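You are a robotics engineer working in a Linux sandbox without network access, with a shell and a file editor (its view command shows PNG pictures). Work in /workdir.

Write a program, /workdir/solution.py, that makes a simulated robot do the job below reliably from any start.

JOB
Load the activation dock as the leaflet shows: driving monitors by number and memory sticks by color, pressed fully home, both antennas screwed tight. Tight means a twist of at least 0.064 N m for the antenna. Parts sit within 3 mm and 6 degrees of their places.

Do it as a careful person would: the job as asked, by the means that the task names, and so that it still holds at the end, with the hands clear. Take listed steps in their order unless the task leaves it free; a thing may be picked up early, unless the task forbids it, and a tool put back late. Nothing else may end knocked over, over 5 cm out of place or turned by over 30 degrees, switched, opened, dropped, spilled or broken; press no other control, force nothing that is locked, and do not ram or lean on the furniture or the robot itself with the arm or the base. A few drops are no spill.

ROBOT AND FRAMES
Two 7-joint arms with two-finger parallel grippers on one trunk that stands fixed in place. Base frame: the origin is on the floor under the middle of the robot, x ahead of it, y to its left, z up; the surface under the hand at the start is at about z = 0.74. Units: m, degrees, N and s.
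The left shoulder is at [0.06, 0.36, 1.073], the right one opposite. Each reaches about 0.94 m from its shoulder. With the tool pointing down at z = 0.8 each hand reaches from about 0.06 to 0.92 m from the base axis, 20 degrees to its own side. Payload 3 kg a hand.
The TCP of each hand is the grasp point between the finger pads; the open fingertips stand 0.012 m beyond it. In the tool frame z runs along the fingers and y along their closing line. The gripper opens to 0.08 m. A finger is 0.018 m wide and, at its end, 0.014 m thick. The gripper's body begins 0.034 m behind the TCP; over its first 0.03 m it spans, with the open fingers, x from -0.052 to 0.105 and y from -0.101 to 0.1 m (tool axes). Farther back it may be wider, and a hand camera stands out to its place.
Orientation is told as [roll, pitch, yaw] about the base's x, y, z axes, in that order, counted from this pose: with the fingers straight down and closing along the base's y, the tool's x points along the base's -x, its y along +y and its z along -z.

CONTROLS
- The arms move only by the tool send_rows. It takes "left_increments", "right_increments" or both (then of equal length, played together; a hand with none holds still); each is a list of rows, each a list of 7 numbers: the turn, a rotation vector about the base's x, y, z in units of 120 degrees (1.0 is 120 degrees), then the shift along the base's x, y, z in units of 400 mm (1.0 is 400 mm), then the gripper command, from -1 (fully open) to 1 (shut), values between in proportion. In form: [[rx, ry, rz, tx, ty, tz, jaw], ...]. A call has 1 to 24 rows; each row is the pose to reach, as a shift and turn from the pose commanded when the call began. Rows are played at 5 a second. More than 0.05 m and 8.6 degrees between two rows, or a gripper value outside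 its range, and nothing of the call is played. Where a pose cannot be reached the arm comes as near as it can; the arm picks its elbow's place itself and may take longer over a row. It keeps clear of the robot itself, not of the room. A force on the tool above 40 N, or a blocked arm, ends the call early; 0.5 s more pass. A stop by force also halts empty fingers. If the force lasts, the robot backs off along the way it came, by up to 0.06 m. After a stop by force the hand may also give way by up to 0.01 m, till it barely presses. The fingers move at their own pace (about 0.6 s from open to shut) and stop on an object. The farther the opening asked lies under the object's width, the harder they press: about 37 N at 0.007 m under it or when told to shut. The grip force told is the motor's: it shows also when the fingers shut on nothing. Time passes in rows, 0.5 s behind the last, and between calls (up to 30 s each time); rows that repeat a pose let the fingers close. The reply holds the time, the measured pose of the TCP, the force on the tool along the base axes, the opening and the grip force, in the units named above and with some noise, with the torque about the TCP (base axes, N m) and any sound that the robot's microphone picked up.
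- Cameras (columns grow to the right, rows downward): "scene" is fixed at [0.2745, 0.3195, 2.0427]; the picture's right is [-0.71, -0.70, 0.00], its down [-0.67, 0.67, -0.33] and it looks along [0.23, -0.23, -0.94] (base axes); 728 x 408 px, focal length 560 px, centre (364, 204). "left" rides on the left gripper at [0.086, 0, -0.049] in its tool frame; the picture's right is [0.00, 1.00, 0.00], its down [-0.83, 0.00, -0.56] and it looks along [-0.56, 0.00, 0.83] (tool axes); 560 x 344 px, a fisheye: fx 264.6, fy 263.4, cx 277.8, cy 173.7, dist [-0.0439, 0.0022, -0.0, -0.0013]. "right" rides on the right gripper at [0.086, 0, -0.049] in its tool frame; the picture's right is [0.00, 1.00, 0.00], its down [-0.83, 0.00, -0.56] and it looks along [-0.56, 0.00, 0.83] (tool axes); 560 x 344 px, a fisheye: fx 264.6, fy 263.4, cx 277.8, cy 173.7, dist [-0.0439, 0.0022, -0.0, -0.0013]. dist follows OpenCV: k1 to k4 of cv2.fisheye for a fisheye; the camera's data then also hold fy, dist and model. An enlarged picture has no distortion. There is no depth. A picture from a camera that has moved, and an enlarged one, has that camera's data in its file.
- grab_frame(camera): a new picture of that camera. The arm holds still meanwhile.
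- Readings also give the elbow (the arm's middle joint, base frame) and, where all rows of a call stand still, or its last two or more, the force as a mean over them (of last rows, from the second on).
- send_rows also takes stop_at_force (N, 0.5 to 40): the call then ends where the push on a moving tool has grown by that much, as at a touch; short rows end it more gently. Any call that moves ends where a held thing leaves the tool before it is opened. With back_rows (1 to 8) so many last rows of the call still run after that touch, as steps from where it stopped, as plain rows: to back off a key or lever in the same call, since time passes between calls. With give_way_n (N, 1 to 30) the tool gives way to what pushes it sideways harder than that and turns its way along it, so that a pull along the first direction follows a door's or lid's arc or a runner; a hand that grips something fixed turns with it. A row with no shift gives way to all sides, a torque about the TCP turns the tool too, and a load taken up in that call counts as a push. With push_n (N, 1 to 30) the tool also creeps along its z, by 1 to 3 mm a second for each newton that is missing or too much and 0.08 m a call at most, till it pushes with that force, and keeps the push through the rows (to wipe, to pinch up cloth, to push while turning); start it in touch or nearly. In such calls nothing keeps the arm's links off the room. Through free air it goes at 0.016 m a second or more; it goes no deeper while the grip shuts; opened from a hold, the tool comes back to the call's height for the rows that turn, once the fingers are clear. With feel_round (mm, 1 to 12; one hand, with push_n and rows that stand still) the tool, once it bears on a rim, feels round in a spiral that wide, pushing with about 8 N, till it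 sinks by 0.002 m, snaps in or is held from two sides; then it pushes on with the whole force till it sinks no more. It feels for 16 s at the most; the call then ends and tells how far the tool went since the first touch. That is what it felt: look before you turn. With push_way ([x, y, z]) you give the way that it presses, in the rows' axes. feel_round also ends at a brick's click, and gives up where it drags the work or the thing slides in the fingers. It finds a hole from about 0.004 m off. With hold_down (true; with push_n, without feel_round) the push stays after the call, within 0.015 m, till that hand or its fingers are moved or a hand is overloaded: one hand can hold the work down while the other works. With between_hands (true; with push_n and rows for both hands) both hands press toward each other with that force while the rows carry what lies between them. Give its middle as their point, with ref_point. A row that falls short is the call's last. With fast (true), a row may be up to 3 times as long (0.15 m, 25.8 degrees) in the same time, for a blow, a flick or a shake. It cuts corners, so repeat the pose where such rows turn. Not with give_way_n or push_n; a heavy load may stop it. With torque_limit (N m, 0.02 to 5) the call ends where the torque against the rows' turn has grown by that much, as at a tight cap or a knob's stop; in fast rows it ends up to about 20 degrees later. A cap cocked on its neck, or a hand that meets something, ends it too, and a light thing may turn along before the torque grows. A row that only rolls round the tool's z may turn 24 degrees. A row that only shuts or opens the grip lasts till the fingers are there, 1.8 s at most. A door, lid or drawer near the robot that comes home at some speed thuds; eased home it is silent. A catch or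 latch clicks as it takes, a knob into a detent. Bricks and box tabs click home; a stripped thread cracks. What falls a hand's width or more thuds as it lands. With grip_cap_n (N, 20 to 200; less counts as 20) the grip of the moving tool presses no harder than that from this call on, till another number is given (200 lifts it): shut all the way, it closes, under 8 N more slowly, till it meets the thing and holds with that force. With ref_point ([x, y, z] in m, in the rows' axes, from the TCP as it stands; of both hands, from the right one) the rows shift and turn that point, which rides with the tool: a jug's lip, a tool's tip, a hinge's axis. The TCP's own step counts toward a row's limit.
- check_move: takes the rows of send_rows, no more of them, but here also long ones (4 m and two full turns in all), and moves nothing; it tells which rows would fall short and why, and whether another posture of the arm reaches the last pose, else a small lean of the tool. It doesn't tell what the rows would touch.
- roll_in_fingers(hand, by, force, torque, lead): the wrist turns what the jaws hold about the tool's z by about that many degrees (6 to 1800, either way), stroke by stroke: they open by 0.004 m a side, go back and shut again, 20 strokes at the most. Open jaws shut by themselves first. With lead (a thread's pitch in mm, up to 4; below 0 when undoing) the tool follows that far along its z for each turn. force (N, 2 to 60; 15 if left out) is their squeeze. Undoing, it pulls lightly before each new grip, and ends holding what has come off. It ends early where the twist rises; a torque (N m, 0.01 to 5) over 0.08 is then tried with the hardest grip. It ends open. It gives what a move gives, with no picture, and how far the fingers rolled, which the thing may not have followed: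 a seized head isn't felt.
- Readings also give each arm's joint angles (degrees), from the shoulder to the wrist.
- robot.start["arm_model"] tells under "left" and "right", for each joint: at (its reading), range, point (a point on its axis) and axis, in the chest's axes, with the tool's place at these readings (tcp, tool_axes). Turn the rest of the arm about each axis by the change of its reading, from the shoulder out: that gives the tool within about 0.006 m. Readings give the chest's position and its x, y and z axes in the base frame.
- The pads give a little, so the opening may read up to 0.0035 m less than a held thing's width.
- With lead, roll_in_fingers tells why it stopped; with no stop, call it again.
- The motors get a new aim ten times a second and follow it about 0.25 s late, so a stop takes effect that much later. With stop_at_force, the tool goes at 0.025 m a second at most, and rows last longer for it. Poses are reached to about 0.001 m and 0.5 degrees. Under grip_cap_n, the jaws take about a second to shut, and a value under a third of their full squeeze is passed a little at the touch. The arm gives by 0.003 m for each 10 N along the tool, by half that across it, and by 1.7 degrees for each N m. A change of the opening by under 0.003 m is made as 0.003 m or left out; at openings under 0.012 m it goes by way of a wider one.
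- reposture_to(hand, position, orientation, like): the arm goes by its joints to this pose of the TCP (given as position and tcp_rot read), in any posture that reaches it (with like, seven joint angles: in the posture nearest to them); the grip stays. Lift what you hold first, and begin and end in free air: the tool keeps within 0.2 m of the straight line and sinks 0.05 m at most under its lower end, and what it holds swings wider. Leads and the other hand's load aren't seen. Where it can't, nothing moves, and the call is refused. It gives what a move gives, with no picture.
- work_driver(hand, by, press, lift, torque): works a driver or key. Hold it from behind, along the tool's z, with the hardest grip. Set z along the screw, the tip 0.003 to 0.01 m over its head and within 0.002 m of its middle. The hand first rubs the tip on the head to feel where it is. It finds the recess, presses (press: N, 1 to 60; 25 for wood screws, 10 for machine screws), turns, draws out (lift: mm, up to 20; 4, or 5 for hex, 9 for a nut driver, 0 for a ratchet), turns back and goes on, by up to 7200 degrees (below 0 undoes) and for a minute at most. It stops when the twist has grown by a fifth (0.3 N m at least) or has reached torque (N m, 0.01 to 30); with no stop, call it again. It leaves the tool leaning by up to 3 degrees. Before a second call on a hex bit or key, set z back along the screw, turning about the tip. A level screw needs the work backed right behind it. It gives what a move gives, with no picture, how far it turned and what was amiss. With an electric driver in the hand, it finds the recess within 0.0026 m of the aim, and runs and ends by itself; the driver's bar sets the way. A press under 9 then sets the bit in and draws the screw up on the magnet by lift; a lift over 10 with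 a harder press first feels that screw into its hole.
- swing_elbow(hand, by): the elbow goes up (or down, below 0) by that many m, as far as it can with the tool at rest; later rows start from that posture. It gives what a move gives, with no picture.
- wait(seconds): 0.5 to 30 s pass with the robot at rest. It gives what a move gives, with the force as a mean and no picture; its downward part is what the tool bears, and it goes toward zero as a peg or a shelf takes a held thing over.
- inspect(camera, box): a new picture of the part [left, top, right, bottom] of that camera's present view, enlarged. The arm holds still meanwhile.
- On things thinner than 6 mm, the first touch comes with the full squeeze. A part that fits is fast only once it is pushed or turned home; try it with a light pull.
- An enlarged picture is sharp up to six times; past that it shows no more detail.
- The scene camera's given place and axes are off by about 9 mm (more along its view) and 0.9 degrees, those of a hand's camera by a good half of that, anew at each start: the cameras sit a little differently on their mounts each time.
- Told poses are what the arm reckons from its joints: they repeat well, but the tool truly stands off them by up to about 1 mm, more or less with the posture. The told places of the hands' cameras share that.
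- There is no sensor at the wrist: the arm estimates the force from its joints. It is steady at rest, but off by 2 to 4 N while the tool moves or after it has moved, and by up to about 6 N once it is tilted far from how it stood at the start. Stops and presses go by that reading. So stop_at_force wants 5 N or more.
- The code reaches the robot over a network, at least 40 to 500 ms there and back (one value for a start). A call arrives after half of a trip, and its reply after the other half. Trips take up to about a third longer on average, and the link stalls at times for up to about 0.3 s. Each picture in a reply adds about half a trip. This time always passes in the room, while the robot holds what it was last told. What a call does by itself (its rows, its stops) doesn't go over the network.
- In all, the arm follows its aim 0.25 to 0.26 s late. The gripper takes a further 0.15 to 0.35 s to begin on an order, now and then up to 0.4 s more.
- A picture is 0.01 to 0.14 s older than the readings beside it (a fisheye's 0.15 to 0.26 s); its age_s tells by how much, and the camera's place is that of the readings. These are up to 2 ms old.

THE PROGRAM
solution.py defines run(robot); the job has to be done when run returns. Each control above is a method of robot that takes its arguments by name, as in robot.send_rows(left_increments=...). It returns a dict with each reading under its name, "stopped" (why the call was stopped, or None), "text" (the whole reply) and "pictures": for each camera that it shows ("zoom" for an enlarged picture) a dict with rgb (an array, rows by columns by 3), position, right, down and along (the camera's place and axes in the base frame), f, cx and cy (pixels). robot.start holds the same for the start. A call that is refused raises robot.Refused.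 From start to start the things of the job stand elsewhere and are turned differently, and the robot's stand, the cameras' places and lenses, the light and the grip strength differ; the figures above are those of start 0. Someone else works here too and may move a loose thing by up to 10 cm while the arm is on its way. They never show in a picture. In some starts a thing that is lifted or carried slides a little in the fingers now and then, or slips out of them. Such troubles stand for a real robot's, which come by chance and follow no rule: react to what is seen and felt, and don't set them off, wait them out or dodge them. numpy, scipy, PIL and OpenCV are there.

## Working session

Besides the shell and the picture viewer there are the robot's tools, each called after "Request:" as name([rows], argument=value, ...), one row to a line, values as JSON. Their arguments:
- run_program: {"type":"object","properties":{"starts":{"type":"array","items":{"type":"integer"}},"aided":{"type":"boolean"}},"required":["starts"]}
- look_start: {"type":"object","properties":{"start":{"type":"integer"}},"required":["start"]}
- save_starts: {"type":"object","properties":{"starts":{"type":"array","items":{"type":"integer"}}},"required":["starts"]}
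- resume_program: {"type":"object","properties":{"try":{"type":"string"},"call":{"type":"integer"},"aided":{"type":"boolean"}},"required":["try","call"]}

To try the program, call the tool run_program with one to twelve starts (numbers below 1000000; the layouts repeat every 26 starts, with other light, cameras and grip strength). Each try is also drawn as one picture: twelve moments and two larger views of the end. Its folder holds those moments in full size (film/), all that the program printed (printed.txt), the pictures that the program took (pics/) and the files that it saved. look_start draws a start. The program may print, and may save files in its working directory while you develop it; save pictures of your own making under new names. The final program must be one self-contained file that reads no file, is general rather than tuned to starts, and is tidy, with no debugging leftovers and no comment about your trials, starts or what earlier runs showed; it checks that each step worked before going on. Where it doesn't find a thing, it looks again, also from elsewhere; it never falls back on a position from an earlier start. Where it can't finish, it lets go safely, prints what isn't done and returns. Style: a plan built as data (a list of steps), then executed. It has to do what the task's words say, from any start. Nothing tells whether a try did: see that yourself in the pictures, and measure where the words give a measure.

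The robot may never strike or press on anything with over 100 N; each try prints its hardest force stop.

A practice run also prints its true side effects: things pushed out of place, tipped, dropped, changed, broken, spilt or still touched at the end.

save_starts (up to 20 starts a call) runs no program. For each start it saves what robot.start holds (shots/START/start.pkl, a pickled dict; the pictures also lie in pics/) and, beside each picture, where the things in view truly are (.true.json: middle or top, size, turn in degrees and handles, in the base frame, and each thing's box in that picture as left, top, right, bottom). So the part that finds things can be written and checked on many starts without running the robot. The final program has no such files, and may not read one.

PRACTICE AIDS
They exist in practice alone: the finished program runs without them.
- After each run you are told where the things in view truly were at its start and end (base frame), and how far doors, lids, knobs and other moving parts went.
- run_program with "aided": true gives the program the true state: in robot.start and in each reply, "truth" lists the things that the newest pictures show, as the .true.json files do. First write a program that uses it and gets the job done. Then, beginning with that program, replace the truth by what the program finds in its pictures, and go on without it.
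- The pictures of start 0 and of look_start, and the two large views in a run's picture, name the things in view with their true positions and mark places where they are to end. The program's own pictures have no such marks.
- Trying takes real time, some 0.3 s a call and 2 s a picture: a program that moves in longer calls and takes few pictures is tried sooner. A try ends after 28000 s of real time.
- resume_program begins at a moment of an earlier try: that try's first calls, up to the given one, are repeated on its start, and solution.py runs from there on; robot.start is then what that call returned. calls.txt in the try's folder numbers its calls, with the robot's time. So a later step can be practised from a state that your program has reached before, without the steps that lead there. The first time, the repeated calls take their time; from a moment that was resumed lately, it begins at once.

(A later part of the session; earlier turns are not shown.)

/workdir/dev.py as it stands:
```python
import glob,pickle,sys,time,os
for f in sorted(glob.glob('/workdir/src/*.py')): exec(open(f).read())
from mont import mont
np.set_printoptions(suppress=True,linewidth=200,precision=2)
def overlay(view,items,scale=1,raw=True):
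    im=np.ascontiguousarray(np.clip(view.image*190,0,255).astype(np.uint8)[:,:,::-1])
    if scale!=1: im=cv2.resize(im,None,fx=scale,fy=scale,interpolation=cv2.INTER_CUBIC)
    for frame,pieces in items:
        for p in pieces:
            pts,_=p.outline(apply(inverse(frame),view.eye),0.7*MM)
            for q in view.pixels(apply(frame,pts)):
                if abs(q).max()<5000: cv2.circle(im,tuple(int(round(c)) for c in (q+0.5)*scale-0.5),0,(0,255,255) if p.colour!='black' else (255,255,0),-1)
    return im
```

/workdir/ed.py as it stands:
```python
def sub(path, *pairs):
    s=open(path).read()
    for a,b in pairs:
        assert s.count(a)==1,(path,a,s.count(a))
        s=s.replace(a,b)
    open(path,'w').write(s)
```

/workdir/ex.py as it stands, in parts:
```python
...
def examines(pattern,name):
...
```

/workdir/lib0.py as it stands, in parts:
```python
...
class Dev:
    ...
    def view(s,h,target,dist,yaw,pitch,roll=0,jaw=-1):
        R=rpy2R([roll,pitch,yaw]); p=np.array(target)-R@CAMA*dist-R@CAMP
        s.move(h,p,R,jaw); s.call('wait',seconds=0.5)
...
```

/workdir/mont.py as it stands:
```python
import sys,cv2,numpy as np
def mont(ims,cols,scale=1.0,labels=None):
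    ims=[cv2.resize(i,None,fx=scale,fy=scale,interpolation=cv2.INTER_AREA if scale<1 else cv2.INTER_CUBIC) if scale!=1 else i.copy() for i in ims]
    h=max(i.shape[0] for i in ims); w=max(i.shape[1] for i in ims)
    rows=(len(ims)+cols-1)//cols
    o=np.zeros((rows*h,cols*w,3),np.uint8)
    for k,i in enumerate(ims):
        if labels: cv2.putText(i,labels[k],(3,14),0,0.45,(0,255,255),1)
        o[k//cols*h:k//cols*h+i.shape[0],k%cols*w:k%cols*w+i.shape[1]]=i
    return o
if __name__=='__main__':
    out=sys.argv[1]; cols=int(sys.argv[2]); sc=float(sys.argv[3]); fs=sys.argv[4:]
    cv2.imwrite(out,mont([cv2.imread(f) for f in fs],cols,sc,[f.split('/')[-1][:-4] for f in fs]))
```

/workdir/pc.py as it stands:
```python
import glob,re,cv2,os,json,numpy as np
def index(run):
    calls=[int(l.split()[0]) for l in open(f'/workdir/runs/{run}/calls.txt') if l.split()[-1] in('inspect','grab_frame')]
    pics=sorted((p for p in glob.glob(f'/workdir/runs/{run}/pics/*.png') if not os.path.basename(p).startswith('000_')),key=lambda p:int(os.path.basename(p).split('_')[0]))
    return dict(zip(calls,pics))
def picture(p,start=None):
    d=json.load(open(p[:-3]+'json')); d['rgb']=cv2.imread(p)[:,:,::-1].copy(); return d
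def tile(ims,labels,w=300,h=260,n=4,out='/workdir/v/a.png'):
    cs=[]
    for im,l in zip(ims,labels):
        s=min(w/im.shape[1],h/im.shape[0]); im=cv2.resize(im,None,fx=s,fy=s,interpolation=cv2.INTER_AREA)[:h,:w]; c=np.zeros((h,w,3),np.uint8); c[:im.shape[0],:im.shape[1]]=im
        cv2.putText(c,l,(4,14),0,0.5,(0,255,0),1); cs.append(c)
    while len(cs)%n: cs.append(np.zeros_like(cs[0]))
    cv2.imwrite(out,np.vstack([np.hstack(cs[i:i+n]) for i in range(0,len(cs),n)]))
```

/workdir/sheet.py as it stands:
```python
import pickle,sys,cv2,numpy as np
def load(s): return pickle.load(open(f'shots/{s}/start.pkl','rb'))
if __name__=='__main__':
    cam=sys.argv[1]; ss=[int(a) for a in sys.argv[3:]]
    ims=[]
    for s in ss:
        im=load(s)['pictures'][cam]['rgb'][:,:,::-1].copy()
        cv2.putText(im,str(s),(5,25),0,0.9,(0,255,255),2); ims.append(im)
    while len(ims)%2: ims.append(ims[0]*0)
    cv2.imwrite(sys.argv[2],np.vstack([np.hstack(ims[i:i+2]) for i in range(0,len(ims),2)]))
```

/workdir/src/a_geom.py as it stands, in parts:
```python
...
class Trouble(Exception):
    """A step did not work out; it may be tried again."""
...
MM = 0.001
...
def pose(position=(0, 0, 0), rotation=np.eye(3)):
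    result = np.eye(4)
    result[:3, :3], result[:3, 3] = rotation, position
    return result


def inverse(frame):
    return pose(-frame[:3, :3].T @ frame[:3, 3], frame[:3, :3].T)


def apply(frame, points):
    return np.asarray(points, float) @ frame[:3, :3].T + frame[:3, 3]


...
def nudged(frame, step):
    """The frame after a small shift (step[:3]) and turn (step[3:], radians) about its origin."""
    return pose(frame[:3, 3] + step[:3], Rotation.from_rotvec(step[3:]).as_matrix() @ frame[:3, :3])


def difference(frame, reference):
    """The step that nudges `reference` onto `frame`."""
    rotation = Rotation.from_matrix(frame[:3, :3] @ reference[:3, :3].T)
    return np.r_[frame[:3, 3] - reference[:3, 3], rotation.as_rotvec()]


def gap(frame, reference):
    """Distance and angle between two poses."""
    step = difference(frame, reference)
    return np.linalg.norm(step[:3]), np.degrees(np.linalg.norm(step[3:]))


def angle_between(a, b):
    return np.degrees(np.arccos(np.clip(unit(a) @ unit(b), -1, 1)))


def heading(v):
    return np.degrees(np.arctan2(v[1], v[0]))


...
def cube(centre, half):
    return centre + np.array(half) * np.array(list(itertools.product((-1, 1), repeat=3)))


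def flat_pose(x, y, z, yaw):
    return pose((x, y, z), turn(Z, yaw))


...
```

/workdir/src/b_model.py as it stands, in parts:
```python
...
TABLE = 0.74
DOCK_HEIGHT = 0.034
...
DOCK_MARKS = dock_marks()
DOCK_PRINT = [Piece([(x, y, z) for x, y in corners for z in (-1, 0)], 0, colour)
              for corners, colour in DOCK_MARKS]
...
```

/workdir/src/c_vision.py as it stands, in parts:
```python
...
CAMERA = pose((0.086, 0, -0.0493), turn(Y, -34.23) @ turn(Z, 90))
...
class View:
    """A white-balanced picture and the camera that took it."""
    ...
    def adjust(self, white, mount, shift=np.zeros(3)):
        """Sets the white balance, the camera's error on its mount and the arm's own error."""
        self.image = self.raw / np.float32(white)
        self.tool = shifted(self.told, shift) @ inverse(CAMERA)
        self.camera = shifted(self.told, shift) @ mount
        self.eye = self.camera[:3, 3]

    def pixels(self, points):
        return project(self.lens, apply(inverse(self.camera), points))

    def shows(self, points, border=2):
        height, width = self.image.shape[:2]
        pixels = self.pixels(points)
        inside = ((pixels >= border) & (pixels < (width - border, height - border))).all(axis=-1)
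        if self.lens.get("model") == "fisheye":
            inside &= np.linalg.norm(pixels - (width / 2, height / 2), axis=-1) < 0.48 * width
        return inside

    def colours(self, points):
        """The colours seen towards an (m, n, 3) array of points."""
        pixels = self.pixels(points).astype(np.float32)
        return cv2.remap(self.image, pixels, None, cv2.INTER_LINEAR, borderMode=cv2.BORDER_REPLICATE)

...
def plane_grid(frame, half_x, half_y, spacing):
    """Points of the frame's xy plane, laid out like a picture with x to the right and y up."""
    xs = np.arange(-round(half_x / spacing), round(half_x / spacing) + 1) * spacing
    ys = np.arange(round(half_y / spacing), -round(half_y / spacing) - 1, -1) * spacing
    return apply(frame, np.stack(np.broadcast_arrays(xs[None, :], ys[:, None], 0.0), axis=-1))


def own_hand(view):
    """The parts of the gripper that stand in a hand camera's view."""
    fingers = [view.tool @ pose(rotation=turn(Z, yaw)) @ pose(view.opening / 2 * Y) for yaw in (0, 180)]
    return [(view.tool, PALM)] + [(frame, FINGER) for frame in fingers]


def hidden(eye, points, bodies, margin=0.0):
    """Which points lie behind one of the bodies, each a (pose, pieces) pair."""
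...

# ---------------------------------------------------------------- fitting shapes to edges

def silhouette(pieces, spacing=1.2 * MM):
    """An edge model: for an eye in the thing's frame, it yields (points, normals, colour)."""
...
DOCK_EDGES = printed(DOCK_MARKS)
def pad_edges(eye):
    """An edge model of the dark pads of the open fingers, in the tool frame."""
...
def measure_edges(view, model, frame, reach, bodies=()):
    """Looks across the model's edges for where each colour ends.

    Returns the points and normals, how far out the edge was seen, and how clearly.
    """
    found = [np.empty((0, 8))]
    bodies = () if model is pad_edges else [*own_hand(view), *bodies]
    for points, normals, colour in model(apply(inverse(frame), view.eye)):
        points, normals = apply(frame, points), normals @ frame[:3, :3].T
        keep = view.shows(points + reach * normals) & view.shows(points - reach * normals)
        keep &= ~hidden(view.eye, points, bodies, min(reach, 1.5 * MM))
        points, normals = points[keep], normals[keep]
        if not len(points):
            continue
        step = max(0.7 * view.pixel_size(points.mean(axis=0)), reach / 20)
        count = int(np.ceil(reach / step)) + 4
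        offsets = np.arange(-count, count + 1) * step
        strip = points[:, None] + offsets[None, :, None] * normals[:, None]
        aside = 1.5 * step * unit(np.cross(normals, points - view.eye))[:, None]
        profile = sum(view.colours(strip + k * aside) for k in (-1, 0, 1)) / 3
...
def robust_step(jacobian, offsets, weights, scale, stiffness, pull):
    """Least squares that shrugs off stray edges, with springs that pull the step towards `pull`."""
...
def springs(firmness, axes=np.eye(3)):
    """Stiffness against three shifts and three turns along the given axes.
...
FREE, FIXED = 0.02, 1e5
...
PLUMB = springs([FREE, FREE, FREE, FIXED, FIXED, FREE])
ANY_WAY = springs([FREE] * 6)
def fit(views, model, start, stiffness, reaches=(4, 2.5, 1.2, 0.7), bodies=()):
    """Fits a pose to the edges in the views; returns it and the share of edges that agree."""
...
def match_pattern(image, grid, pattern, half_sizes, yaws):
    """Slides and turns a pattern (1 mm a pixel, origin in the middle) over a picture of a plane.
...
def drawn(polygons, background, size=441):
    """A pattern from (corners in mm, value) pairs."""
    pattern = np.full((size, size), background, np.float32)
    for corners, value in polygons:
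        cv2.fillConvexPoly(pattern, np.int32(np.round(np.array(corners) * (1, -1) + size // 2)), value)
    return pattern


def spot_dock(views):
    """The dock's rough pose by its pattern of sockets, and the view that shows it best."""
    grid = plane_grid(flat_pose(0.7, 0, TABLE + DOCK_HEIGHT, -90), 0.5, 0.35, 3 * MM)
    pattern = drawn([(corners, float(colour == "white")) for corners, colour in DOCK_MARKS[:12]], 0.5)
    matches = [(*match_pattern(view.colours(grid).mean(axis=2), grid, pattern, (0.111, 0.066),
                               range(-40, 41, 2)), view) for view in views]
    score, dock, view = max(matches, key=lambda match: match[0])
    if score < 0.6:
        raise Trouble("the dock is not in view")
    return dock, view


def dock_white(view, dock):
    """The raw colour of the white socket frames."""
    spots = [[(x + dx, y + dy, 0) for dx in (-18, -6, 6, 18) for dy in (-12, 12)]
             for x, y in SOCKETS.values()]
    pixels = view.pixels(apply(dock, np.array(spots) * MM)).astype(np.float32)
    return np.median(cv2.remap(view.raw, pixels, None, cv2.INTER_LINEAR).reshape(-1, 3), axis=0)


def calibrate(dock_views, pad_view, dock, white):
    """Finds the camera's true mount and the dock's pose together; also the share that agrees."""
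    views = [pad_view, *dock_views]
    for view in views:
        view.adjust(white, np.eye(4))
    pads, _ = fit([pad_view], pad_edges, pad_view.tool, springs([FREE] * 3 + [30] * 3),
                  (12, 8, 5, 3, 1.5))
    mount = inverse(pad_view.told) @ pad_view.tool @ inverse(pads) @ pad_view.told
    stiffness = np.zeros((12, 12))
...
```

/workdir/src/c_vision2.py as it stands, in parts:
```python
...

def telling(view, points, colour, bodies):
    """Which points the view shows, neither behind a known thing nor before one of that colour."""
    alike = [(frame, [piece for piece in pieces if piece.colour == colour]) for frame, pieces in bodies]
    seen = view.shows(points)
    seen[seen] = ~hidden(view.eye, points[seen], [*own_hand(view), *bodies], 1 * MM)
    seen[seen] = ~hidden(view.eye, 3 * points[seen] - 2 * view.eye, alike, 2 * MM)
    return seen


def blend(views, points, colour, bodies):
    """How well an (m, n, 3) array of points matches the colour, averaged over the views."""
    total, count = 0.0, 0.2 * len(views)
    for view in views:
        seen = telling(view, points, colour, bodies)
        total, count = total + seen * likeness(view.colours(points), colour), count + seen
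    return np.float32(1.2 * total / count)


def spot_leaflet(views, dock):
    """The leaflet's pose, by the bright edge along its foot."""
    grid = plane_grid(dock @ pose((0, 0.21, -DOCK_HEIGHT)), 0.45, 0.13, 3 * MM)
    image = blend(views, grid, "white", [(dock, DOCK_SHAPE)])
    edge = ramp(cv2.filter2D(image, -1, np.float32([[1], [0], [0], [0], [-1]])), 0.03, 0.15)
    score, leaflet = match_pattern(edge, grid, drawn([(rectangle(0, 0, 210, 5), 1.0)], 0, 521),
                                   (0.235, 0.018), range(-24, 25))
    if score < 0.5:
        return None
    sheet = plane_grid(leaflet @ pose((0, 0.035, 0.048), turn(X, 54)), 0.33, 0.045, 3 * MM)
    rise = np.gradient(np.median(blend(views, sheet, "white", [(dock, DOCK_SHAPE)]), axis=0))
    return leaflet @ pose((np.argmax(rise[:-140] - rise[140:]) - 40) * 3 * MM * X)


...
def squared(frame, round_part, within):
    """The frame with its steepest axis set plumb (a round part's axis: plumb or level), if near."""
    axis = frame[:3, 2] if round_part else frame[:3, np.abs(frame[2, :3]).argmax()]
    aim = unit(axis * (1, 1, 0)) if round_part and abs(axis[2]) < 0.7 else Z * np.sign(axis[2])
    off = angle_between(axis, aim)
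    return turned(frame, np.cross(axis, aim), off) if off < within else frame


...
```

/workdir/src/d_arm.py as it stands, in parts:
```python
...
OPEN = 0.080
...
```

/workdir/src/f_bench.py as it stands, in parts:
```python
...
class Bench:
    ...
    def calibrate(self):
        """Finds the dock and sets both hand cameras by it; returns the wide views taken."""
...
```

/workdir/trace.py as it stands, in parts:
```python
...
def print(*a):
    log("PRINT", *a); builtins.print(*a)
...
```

View /workdir/v/a.png

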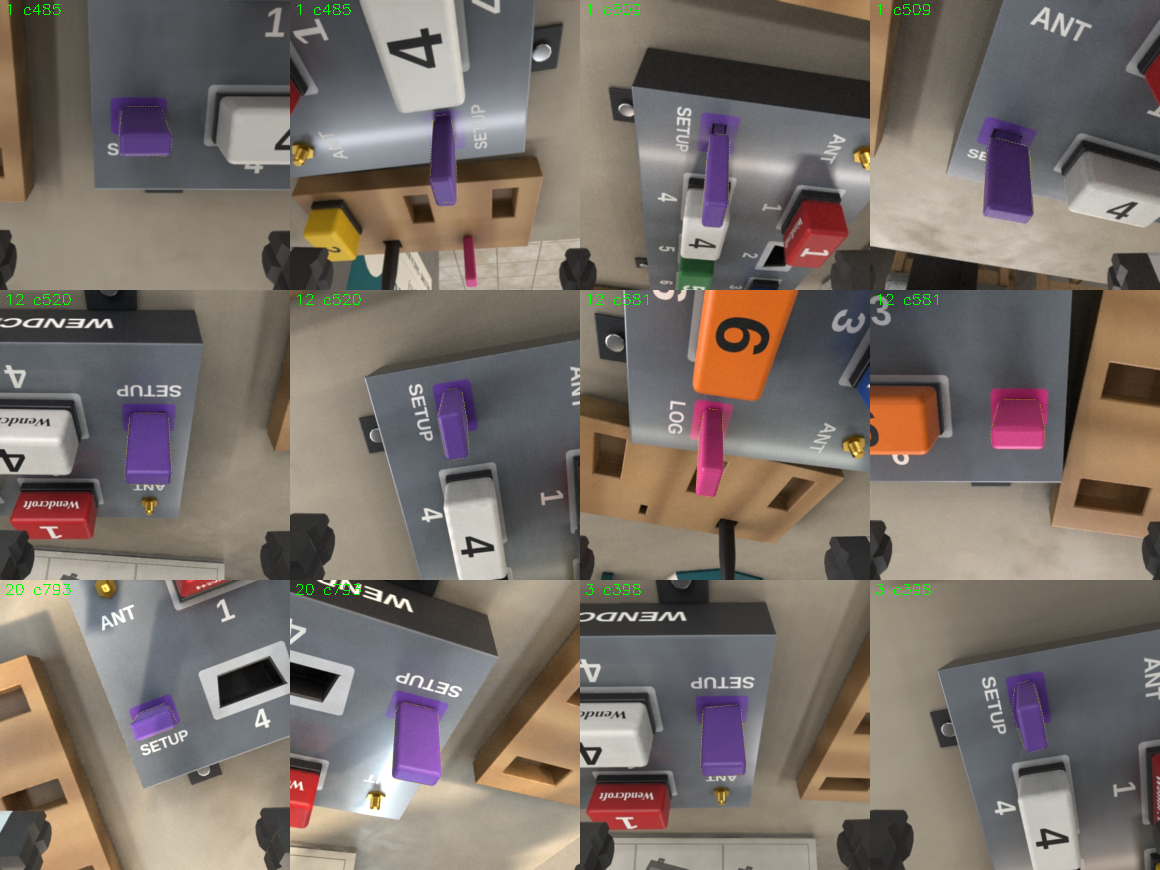

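```bash
cd /workdir; python - <<'E'
from ed import sub
sub('src/c_vision.py',('''# ---------------------------------------------------------------- fitting shapes to edges
''','''def telling(view, points, colour, bodies, margin=1 * MM):
    """Which points the view shows, neither behind a known thing nor before one of that colour."""
    alike = [(frame, [piece for piece in pieces if piece.colour == colour]) for frame, pieces in bodies]
    seen = view.shows(points)
    seen[seen] = ~hidden(view.eye, points[seen], [*own_hand(view), *bodies], margin)
    seen[seen] = ~hidden(view.eye, 3 * points[seen] - 2 * view.eye, alike, 2 * margin)
    return seen


# ---------------------------------------------------------------- fitting shapes to edges
'''),
('''    bodies = () if model is pad_edges else [*own_hand(view), *bodies]
''',''),
('''        keep &= ~hidden(view.eye, points, bodies, min(reach, 1.5 * MM))
''','''        if model is not pad_edges:
            keep &= telling(view, points, colour, bodies, np.clip(reach, 0.8 * MM, 1.5 * MM))
'''))
s=open('src/c_vision2.py').read(); a=s.index('def telling'); b=s.index('def blend'); open('src/c_vision2.py','w').write(s[:a]+s[b:])
E
cat > t19.py <<'E'
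from ex import *
N=0;E=[]
for run,n,b,part,views,c,t in examines('022_*',sys.argv[1]):
    if t>3: continue
    bodies=b.bodies(part); reaches=(5,4,3,2,1.2,0.8)
    home=np.linalg.norm(c-part.home[:3,3])<0.004
    st=part.home if home else part.pose
    fr=fit(views,silhouette(part.shape),st,ANY_WAY,reaches,bodies)
    sq=fit(views,silhouette(part.shape),squared(fr[0],part.round,20),PLUMB,reaches,bodies)
    e=(sq[0][:3,3]-c)/MM; E.append((home,*e,sq[1],fr[1]-sq[1]))
    if fr[1]>sq[1]+0.05 or np.linalg.norm(e)>2.5 or sq[1]<0.6:
        print(run,n,part.name,home,'sq %.2f'%sq[1],e,'free %.2f %.1f'%(fr[1],angle_between(fr[0][:3,2],Z)))
E=np.array(E)
for h in (0,1): print(h,(E[:,0]==h).sum(),E[E[:,0]==h].mean(0),E[E[:,0]==h].std(0),E[E[:,0]==h,3].max())
E
python t19.py stick > /tmp/a.txt & python t19.py "monitor 4" > /tmp/b.txt; wait; python t19.py antenna; cat /tmp/a.txt /tmp/b.txt
```

```text
022_start20 632 left antenna False sq 0.00 [-24.7   50.66 -21.51] free 0.60 78.9
022_start21 512 right antenna False sq 0.59 [-1.19  1.21  0.7 ] free 0.60 0.1
022_start23 662 left antenna False sq 0.00 [-0.17  0.7  -0.17] free 0.00 0.0
022_start23 712 left antenna True sq 0.00 [-0.41 -0.28  0.  ] free 0.00 0.0
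022_start23 717 right antenna False sq 0.00 [-0.19 -0.16  0.6 ] free 0.00 0.0
022_start23 795 left antenna True sq 0.00 [-0.41 -0.28  0.  ] free 0.00 0.0
022_start25 523 right antenna False sq 0.80 [ 0.16 -0.44  0.51] free 0.88 2.3
022_start3 501 left antenna False sq 0.16 [3.23 0.07 3.26] free 0.28 3.5
022_start3 742 left antenna True sq 0.00 [0.06 0.1  0.  ] free 0.00 0.0
022_start3 747 right antenna False sq 0.00 [0.31 0.12 0.  ] free 0.00 0.0
022_start3 955 right antenna True sq 0.62 [0.04 0.02 0.71] free 0.76 1.1
022_start3 1044 right antenna True sq 0.00 [0.03 0.1  0.  ] free 0.00 0.0
022_start3 1081 left antenna True sq 0.00 [0.06 0.1  0.  ] free 0.00 0.0
022_start3 1089 right antenna True sq 0.59 [ 0.12 -0.25  0.32] free 0.79 0.9
0 35 [ 0.   -0.86  1.77 -0.33  0.7   0.03] [0.   4.16 8.41 3.71 0.28 0.1 ] 3.263797002072466
1 37 [ 1.   -0.34  0.28  0.38  0.72  0.01] [0.   0.51 0.68 0.39 0.3  0.04] 1.2989598201942343
022_start1 485 purple stick True sq 0.86 [-1.01  0.2   0.87] free 1.00 2.3
022_start1 509 purple stick False sq 0.81 [-0.76  0.53 -0.09] free 0.96 2.0
022_start3 1077 purple stick True sq 0.00 [0.06 0.11 0.  ] free 0.00 0.0
0 26 [ 0.   -0.45  0.17  0.66  0.97  0.  ] [0.   0.62 0.7  0.44 0.05 0.03] 1.8956150942810446
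1 35 [ 1.   -0.24  0.18  0.47  0.96  0.01] [0.   0.71 0.6  0.48 0.17 0.02] 1.5956235461611623
022_start1 378 monitor 4 True sq 0.61 [-0.95  0.21  0.15] free 0.75 1.1
022_start2 393 monitor 4 True sq 0.56 [-0.2  -0.13  0.47] free 0.59 0.7
022_start23 235 monitor 4 False sq 0.81 [-0.63  0.01  0.93] free 0.90 0.5
022_start23 782 monitor 4 True sq 0.00 [-0.53 -0.12  0.  ] free 0.00 0.0
0 8 [ 0.   -0.5   0.36  0.51  0.82  0.  ] [0.   0.36 0.73 0.33 0.08 0.04] 1.1875600874661218
1 16 [ 1.   -0.47  0.21  0.38  0.77  0.  ] [0.   0.44 0.65 0.31 0.23 0.04] 1.0061482627650165
```

```bash
cd /workdir; cat > t20.py <<'E'
from ex import *
run=sys.argv[1]; I=index(run); ks=sorted(I)[:22]
zs=[I[k] for k in ks if 'zoom' in I[k]]
print([(k,os.path.basename(I[k])) for k in ks])
ims=[];L=[]
for side in (0,1):
    pads,*close=[View(picture(p),OPEN) for p in zs[4*side:4*side+4]]
    print([round(match_pattern(v.colours(g:=plane_grid(flat_pose(0.7,0,0.774,-90),0.5,0.35,3*MM)).mean(axis=2),g,drawn([(c,float(k=="white")) for c,k in DOCK_MARKS[:12]],0.5),(0.111,0.066),range(-40,41,2))[0],2) for v in close])
    dock,clearest=spot_dock(close); print('spot',dock[:3,3],heading(dock[:3,0]))
    dock,a=fit([clearest],DOCK_EDGES,dock,springs([FREE,FREE,3,300,300,FREE]),(6,3,2)); print('fit',dock[:3,3],heading(dock[:3,0]),a)
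    w=dock_white(clearest,dock); dock,mount,a=calibrate(close,pads,dock,w); print(w,dock[:3,3]*1000,heading(dock[:3,0]),a,difference(mount,np.eye(4))*(1000,1000,1000,57,57,57))
    for v in (pads,*close):
        v.adjust(w,mount); im=overlay(v,[(dock,DOCK_PRINT)])
        for q in v.pixels(apply(v.tool,next(pad_edges(apply(inverse(v.tool),v.eye)))[0])): cv2.circle(im,tuple(int(c) for c in q),1,(0,0,255),-1)
        ims.append(im); L.append('')
tile(ims,L,560,250,2)
E
python t20.py 022_start7; grep calibrate runs/022_*/trace.txt | cut -c1-120
```

```text
[(3, '004_scene.png'), (6, '007_left.png'), (8, '010_left.png'), (9, '011_zoom.png'), (10, '012_zoom.png'), (12, '014_left.png'), (13, '015_zoom.png'), (15, '018_left.png'), (16, '019_zoom.png'), (18, '021_left.png'), (20, '024_left.png'), (24, '029_right.png'), (26, '031_right.png'), (27, '032_zoom.png'), (28, '033_zoom.png'), (30, '036_right.png'), (31, '037_zoom.png'), (33, '039_right.png'), (34, '040_zoom.png'), (36, '043_right.png'), (38, '045_right.png'), (40, '048_zoom.png')]
[0.59, 0.62, 0.63]
spot [0.74 0.04 0.77] -89.99999999999999
fit [0.74 0.04 0.77] -89.66798486911627 0.6463068181818182
[183.97 184.14 176.7 ] [739.9   39.4  774.01] -85.01445770526364 0.7552015065280623 [-14.3    3.04  -4.42  -1.91   2.96  -3.35]
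[0.72, 0.65, 0.69]
spot [0.73 0.04 0.77] -89.99999999999999
fit [0.74 0.04 0.77] -90.02832862295065 0.9325194360518997
[211.99 205.85 192.48] [733.45  45.74 774.16] -89.87327058979454 0.973803502969043 [ 3.48 -0.41 -7.21  0.09 -0.41 -0.17]
runs/022_start1/trace.txt:[49 c37] calibrate [732.  -54.2 774. ] -89.9 shift [-1.5  1.1 -0.1] cpu1
runs/022_start12/trace.txt:[54 c37] calibrate [782.8 146.1 774. ] -90.0 shift [-0.7  1.  -0.1] cpu1
runs/022_start13/trace.txt:[45 c37] calibrate [632.9  -5.1 774. ] -89.9 shift [ 0.7 -0.3  0.1] cpu1
runs/022_start2/trace.txt:[61 c37] calibrate [682.7  44.5 774. ] -90.0 shift [-0.2  0.3  0.1] cpu1
runs/022_start20/trace.txt:[49 c37] calibrate [732.   -5.6 774. ] -89.9 shift [-0.7 -0.7  0. ] cpu1
runs/022_start21/trace.txt:[50 c37] calibrate [681.9  -4.  774. ] -89.9 shift [-1.1  1.3 -0.1] cpu1
runs/022_start23/trace.txt:[47 c37] calibrate [732.3  44.8 774. ] -90.1 shift [-0.5  0.3 -0.1] cpu1
runs/022_start25/trace.txt:[45 c37] calibrate [633.   44.7 774. ] -90.0 shift [-0.3 -0.7 -0.1] cpu1
runs/022_start3/trace.txt:[51 c37] calibrate [783.   45.1 774. ] -90.0 shift [-0.   0.4  0. ] cpu1
runs/022_start6/trace.txt:[52 c37] calibrate [632.8  45.  774. ] -90.2 shift [ 0.4 -0.4 -0.1] cpu1
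runs/022_start7/trace.txt:[53 c37] calibrate [739.9  39.4 774. ] -85.0 shift [ 6.5 -6.3 -0.2] cpu1
runs/022_start9/trace.txt:[45 c37] calibrate [733.7  95.4 774. ] -90.0 shift [ 0.6  0.9 -0.1] cpu1
```

View /workdir/v/a.png

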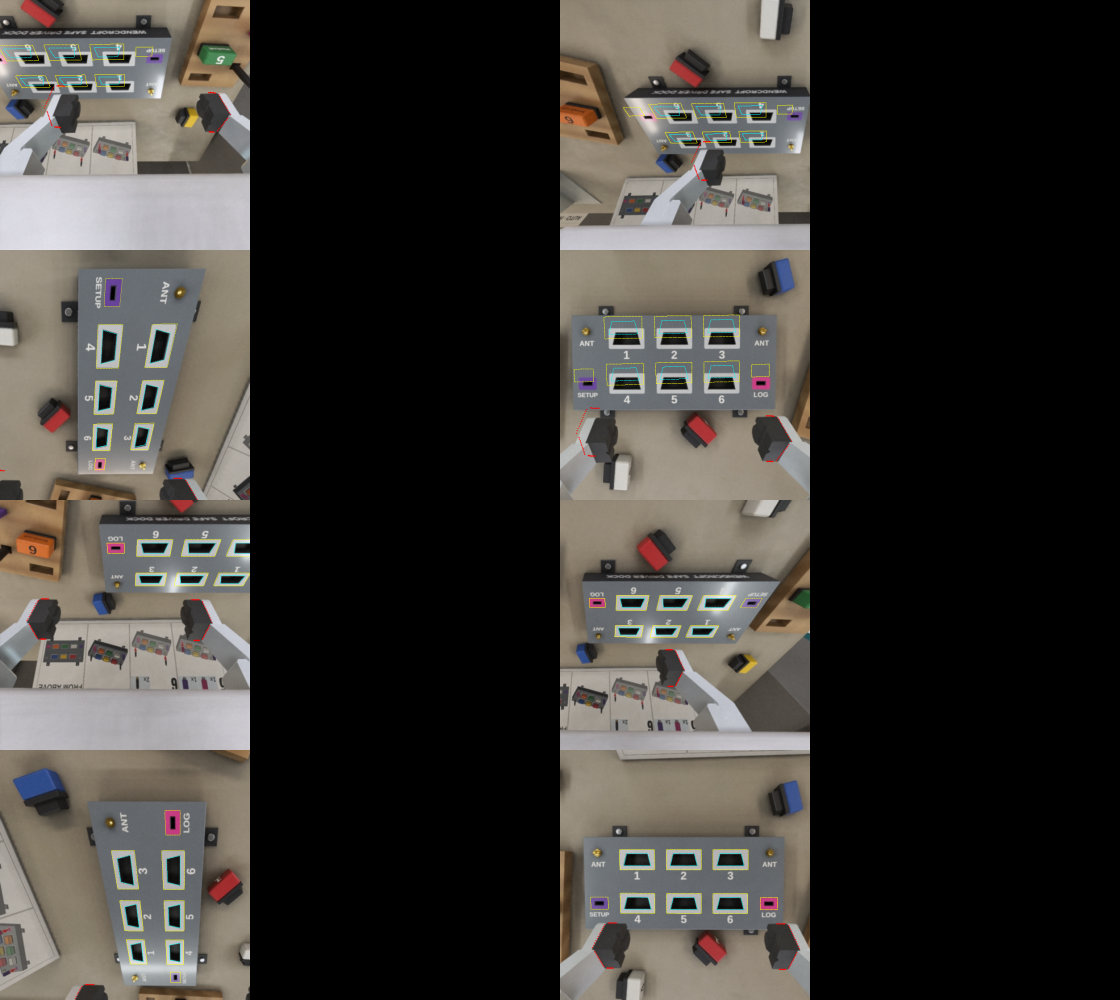

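```bash
cd /workdir; python - <<'E'
from ed import sub
s=open('src/c_vision.py').read(); a=s.index('def calibrate')
s=s[:a]+'''def fit_mount(dock_views, pad_view, dock, mount, white):
    """Fits the camera's mount and the dock's pose together; also gives the share that agrees."""
    stiffness = np.zeros((12, 12))
    stiffness[:6, :6] = springs([FREE, FREE, 100, 1e4, 1e4, FREE])
    stiffness[6:, 6:] = ANY_WAY
    for reach in np.array([8, 6, 4, 2.5, 1.5, 1.2]) * MM:
        rows = []
        for view in (pad_view, *dock_views):
            view.adjust(white, mount)
            on_dock = view is not pad_view
            points, normals, offsets, weights = (
                measure_edges(view, DOCK_EDGES, dock, reach) if on_dock
                else measure_edges(view, pad_edges, view.tool, reach / 2))
            axes = view.camera[:3, :3]
            rows.append(np.c_[on_dock * np.c_[normals, np.cross(points - dock[:3, 3], normals)],
                              -normals @ axes, -np.cross(points - view.eye, normals) @ axes,
                              offsets, weights * (1 if on_dock else 10)])
        stacked = np.vstack(rows)
        level = flat_pose(*dock[:2, 3], TABLE + DOCK_HEIGHT, heading(dock[:3, 0]))
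        step = robust_step(stacked[:, :12], stacked[:, 12], stacked[:, 13], 0.35 * reach, stiffness,
                           np.r_[difference(level, dock), np.zeros(6)])
        dock, mount = nudged(dock, step[:6]), mount @ nudged(np.eye(4), step[6:])
    shares = [np.average(np.abs(part[:, :12] @ step - part[:, 12]) < 0.6 * MM, weights=part[:, 13] + 0.1)
              if len(part) else 0 for part in rows]
    return dock, mount, (np.mean(shares) + min(shares)) / 2


def calibrate(dock_views, pad_view):
    """The dock's pose, the camera's true mount and its white, by the first guess that works out."""
    rough, clearest = spot_dock(dock_views)
    slide = springs([FREE, FREE, 3, 300, 300, FREE])
    rough, _ = fit([clearest], DOCK_EDGES, rough, slide, (6, 3, 2))
    white = dock_white(clearest, rough)
    pad_view.adjust(white, np.eye(4))
    pads, _ = fit([pad_view], pad_edges, pad_view.tool, springs([FREE] * 3 + [30] * 3),
                  (12, 8, 5, 3, 1.5))
    guesses = [inverse(pad_view.told) @ pad_view.tool @ inverse(pads) @ pad_view.told, np.eye(4)]
    guesses += [pose(shift) for shift in (*np.eye(3) * 0.007, *np.eye(3) * -0.007, *cube(0, [0.006] * 3))]
    best = (None, None, 0)
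    for mount in guesses:
        clearest.adjust(white, mount)
        seen = clearest.camera @ inverse(clearest.told) @ rough
        drop = (seen[2, 3] - TABLE - DOCK_HEIGHT) / (clearest.eye[2] - seen[2, 3])
        spot = seen[:3, 3] + drop * (seen[:3, 3] - clearest.eye)
        found = fit_mount(dock_views, pad_view, flat_pose(*spot, heading(seen[:3, 0])), mount, white)
        best = max(best, found, key=lambda result: result[2])
        if best[2] > 0.85:
            break
    if best[2] < 0.72:
        raise Trouble("a hand camera could not be set by the dock")
    return *best[:2], white
'''
open('src/c_vision.py','w').write(s.replace("if score < 0.6:\n        raise Trouble(\"the dock is not","if score < 0.5:\n        raise Trouble(\"the dock is not"))
E
cat > t20.py <<'E'
from ex import *
rng=np.random.default_rng(0); _fm=fit_mount; A=[]
def fit_mount(*a):
    r=_fm(*a); A.append(round(r[2],2)); return r
import dev; dev.fit_mount=fit_mount
for run in sorted(glob.glob('runs/022_*')+glob.glob('runs/021_*'))[int(sys.argv[1])::2]:
    run=run[5:]
    if not os.path.isdir('runs/'+run): continue
    I=index(run); zs=[I[k] for k in sorted(I)[:22] if 'zoom' in I[k]]
    if len(zs)<8: continue
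    for side in (0,1):
        out=[]
        for trial in range(4):
            V=[View(picture(p),OPEN) for p in zs[4*side:4*side+4]]
            if trial:
                true=m0@inverse(nudged(np.eye(4),np.r_[rng.normal(0,0.005,3),rng.normal(0,0.01,3)]))
                for v in V: v.told=v.told@true; v.adjust(180.,np.eye(4))
                for v in V[:1]: pass
            A.clear()
            if trial:
                _adj=View.adjust
                def adj(s,*a,**k):
                    _adj(s,*a,**k); s.tool=s.told@inverse(true)@inverse(CAMERA)
                View.adjust=adj
            try:
                dock,mount,w=calibrate(V[1:],V[0])
                if not trial: m0,d0=mount,dock; out.append(f"{dock[:2,3]*1000} {heading(dock[:3,0]):.1f} {A}")
                else: out.append(f"{gap(dock,d0)[0]*1000:.1f}/{gap(true@mount,m0)[0]*1000:.1f} {len(A)}")
            except Trouble as e: out.append(f'FAIL {max(A,default=0)}')
            if trial: View.adjust=_adj
        print(run,side,' | '.join(out),flush=True)
E
python t20.py 0 > /tmp/a.txt 2>&1 & python t20.py 1 > /tmp/b.txt 2>&1; wait; cat /tmp/a.txt /tmp/b.txt | sed 's/np.float64//g'
```

```text
Traceback (most recent call last):
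  File "/workdir/t20.py", line 16, in <module>
    true=m0@inverse(nudged(np.eye(4),np.r_[rng.normal(0,0.005,3),rng.normal(0,0.01,3)]))
         ^^
NameError: name 'm0' is not defined
022_start1 0 [732.02 -54.24] -89.9 [(0.99)] | 0.0/0.0 1 | 0.0/0.0 1 | 0.0/0.0 1
022_start1 1 [733.51 -55.35] -90.0 [(0.99)] | 0.0/0.0 1 | 0.0/0.0 1 | 0.0/0.0 1
022_start13 0 [632.93  -5.07] -89.9 [(0.98)] | 0.0/0.0 1 | 0.0/0.0 1 | 0.0/0.0 1
022_start13 1 [632.2   -4.77] -90.0 [(0.98)] | 0.0/0.0 1 | 0.0/0.0 2 | 0.0/0.0 1
022_start20 0 [731.98  -5.59] -89.9 [(0.94)] | 0.0/0.0 1 | 0.0/0.0 1 | 0.0/0.0 1
022_start20 1 [732.63  -4.89] -90.0 [(1.0)] | 0.0/0.0 1 | 0.0/0.0 2 | 0.0/0.0 1
022_start23 0 [732.32  44.81] -90.1 [(0.96)] | 0.0/0.0 6 | 0.0/0.0 1 | 0.0/0.0 4
022_start23 1 [732.81  44.52] -89.9 [(0.99)] | 0.0/0.0 1 | 0.0/0.0 1 | 0.0/0.0 6
022_start3 0 [783.04  45.1 ] -90.0 [(1.0)] | 0.0/0.0 1 | 0.0/0.0 1 | 0.0/0.0 1
022_start3 1 [783.09  44.73] -90.1 [(0.99)] | 0.0/0.0 1 | 0.0/0.0 1 | 0.0/0.0 1
022_start7 0 [733.68  45.58] -90.2 [(0.42), (1.0)] | 0.0/0.0 1 | 0.0/0.0 1 | 0.0/0.0 1
022_start7 1 [733.45  45.74] -89.9 [(0.95)] | 0.0/0.0 1 | 0.0/0.0 1 | 0.0/0.0 1
```

```bash
cd /workdir; sed -i "s/runs\/022_\*')+glob.glob('runs\/021_\*')/runs\/022_*')/" t20.py; (python t20.py 0 > /tmp/a.txt 2>&1 & python t20.py 1 > /tmp/b.txt 2>&1; wait); cat /tmp/a.txt /tmp/b.txt | sed 's/np.float64//g' | grep -v -E "start(1|13|20|23|3|7) "; ls runs/021_start0/pics | head -30 | tr '\n' ' '; head -5 runs/021_start0/calls.txt; cat > t21.py <<'E'
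from dev import *
from sheet import load
import json
DK=json.load(open('docks.json')); out=[]
g=plane_grid(flat_pose(0.7,0,0.774,-90),0.5,0.35,3*MM); pat=drawn([(c,float(k=="white")) for c,k in DOCK_MARKS[:12]],0.5)
from pc import picture
for p in sorted(glob.glob('runs/0*/pics/00[3-6]_scene.png')):
    s=int(p.split('start')[1].split('/')[0])%26
    sc,d=match_pattern(View(picture(p)).colours(g).mean(axis=2),g,pat,(0.111,0.066),range(-40,41,2))
    out.append(f"{s}:{sc:.2f}/{np.linalg.norm(d[:2,3]-DK[str(s)][:2])*1000:.0f}")
print(*out)
E
python t21.py
```

```text
022_start12 0 [782.84 146.12] -90.0 [(1.0)] | 0.0/0.0 1 | 0.0/0.0 1 | 0.0/0.0 6
022_start12 1 [783.51 145.12] -89.9 [(1.0)] | 0.0/0.0 1 | 0.0/0.0 1 | 0.0/0.0 1
022_start2 0 [682.65  44.46] -90.0 [(0.99)] | 0.0/0.0 1 | 0.0/0.0 1 | 0.0/0.0 1
022_start2 1 [682.83  44.19] -90.1 [(0.99)] | 0.0/0.0 1 | 0.0/0.0 1 | 0.0/0.0 1
022_start21 0 [681.87  -3.96] -89.9 [(1.0)] | 0.0/0.0 1 | 0.0/0.0 1 | 0.0/0.0 1
022_start21 1 [682.96  -5.29] -89.9 [(0.99)] | 0.0/0.0 1 | 0.0/0.0 1 | 0.0/0.0 1
022_start25 0 [633.04  44.67] -90.0 [(1.0)] | 0.0/0.0 6 | 0.0/0.0 1 | 0.0/0.0 1
022_start25 1 [633.38  45.42] -89.9 [(0.98)] | 0.0/0.0 1 | 0.0/0.0 1 | 0.0/0.0 1
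022_start6 0 [632.77  44.97] -90.2 [(1.0)] | 0.0/0.0 1 | 0.0/0.0 1 | 0.0/0.0 1
022_start6 1 [632.38  45.41] -89.9 [(1.0)] | 0.0/0.0 1 | 0.0/0.0 1 | 0.0/0.0 1
022_start9 0 [733.73  95.37] -90.0 [(0.98)] | 0.0/0.0 1 | 0.0/0.0 1 | 0.0/0.0 1
022_start9 1 [733.16  94.5 ] -90.0 [(0.97)] | 0.0/0.0 1 | 0.0/0.0 1 | 0.0/0.0 1
440_zoom.json 440_zoom.png 443_zoom.json 443_zoom.png 445_zoom.json 445_zoom.png 449_zoom.json 449_zoom.png 458_zoom.json 458_zoom.png 459_zoom.json 459_zoom.png 478_zoom.json 478_zoom.png 480_zoom.json 480_zoom.png 482_zoom.json 482_zoom.png 484_zoom.json 484_zoom.png 487_zoom.json 487_zoom.png 494_zoom.json 494_zoom.png 495_zoom.json 495_zoom.png 513_zoom.json 513_zoom.png 515_zoom.json 515_zoom.png 1 3.0 s send_rows
2 5.5 s send_rows
3 5.7 s grab_frame
4 8.2 s send_rows
5 9.1 s send_rows
0:0.73/7 1:0.70/17 3:0.72/21 7:0.68/39 9:0.68/20 10:0.73/11 12:0.70/21 14:0.66/36 17:0.67/19 20:0.69/12 21:0.76/22 25:0.70/12 0:0.72/23 13:0.69/1 1:0.65/0 12:0.66/2 13:0.69/1 2:0.69/16 20:0.68/26 21:0.73/1 23:0.73/3 25:0.67/1 3:0.73/13 6:0.66/41 7:0.76/1 9:0.79/19
```

```bash
cd /workdir; grep -h "examine.*stick" runs/022_start{1,12,6,3,23,25}/trace.txt | grep -v "tilt=0.0/0" | cut -c1-150 | head -20; python - <<'E'
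from ex import *
ims=[];L=[]
for run,n in (('022_start9',514),('022_start9',550),('022_start20',828)):
    I=index(run)
    for k in sorted(k for k in I if k<=n+1)[-2:]: ims.append(cv2.imread(I[k])); L.append(f'{run} {n}')
I=index('022_start12')
for l in open('runs/022_start12/trace.txt'):
    m=re.match(r'\[\d+ c(\d+)\] examine pink',l)
    if m and 615<int(m[1])<660:
        for k in sorted(k for k in I if k<=int(m[1])+1)[-2:]: ims.append(cv2.imread(I[k])); L.append(f'12 {m[1]}')
tile(ims[:8],L,290,290)
E
```

```text
[902 c485] examine purple stick r a=0.64 [699.8  75.3 787.5] err=[-1.2  3.3  0.5] tilt=8.8/3 misfit=[1.9 0.5 8.8] cpu1
[942 c509] examine purple stick l a=0.79 [699.1  72.8 793.9] err=[-0.9  0.8 -0.1] tilt=2.1/2 misfit=[1.  6.9 2.1] cpu1
[970 c524] examine purple stick l a=0.61 [698.6  73.6 786.5] err=[-1.4  0.6 -0.5] tilt=0.0/1 misfit=[ 0.2 -0.5  0.2] cpu1
[1026 c554] examine pink stick r a=0.63 [ 698.4 -182.4  787.5] err=[-1.6  0.6  0.5] tilt=0.0/1 misfit=[0.8 0.5 0.5] cpu1
[1474 c682] examine purple stick r a=0.73 [698.2  73.7 787.6] err=[-1.8  0.7  0.6] tilt=0.0/1 misfit=[0.6 0.6 0.2] cpu1
[1483 c686] examine pink stick r a=0.63 [ 698.4 -182.5  787.5] err=[-1.6  0.5  0.5] tilt=0.0/1 misfit=[0.8 0.5 0.3] cpu1
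[971 c520] examine purple stick l a=0.63 [752.7 273.9 787.4] err=[2.7 0.9 0.4] tilt=8.0/0 misfit=[2.9 0.4 8. ] cpu1
[1066 c581] examine pink stick l a=0.65 [749.8  15.4 786.9] err=[-0.2 -1.6 -0.1] tilt=6.2/0 misfit=[ 2.7 -0.1  6.2] cpu1
[1225 c665] examine pink stick r a=0.87 [765.5 -56.6 763.9] err=[-1.5 13.4 -0.1] tilt=90.1/90 misfit=[ 76.3 -23.1 102.7] cpu1
[1296 c698] examine pink stick l a=0.90 [765.7 -57.6 765. ] err=[-1.3 12.4  1. ] tilt=90.0/90 misfit=[ 77.3 -22.  116.5] cpu1
[1367 c731] examine pink stick r a=0.99 [767.2 -68.5 764.6] err=[0.2 1.5 0.6] tilt=90.0/90 misfit=[ 88.3 -22.4 116.4] cpu1
[956 c503] examine pink stick l a=0.56 [603.  -82.9 788.2] err=[3.  0.1 1.2] tilt=7.6/1 misfit=[3.6 1.2 7.6] cpu1
[998 c531] examine pink stick l a=0.56 [602.9 -83.1 788. ] err=[ 2.9 -0.1  1. ] tilt=7.3/0 misfit=[3.5 1.  7.3] cpu1
[689 c398] examine purple stick l a=0.58 [752.7 173.2 788.2] err=[2.7 0.2 1.2] tilt=9.2/1 misfit=[2.6 1.2 9.2] cpu1
[703 c407] examine purple stick l a=0.61 [750.6 172.9 787.1] err=[ 0.6 -0.1  0.1] tilt=0.0/1 misfit=[0.6 0.1 0.2] cpu1
[1993 c1077] examine purple stick l a=0.70 [750.5 173.2 787.2] err=[0.5 0.2 0.2] tilt=0.0/1 misfit=[0.5 0.2 0.1] cpu1
[856 c496] examine pink stick l a=0.99 [627.4 339.  773.4] err=[ 0.4 -0.   0.4] tilt=0.1/0 misfit=[428.2 -13.6   0.1] cpu1
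```

```bash
cd /workdir; python - <<'E'
from ex import *
ims=[];L=[]
for run,n in (('022_start9',514),('022_start9',550),('022_start20',828),('022_start12',665),('022_start12',698),('022_start12',731)):
    I=index(run)
    for k in sorted(k for k in I if k<=n+1)[-2:]: ims.append(cv2.imread(I[k])); L.append(f'{run} {n}')
tile(ims,L,290,270)
E
```

```text
(no output)
```

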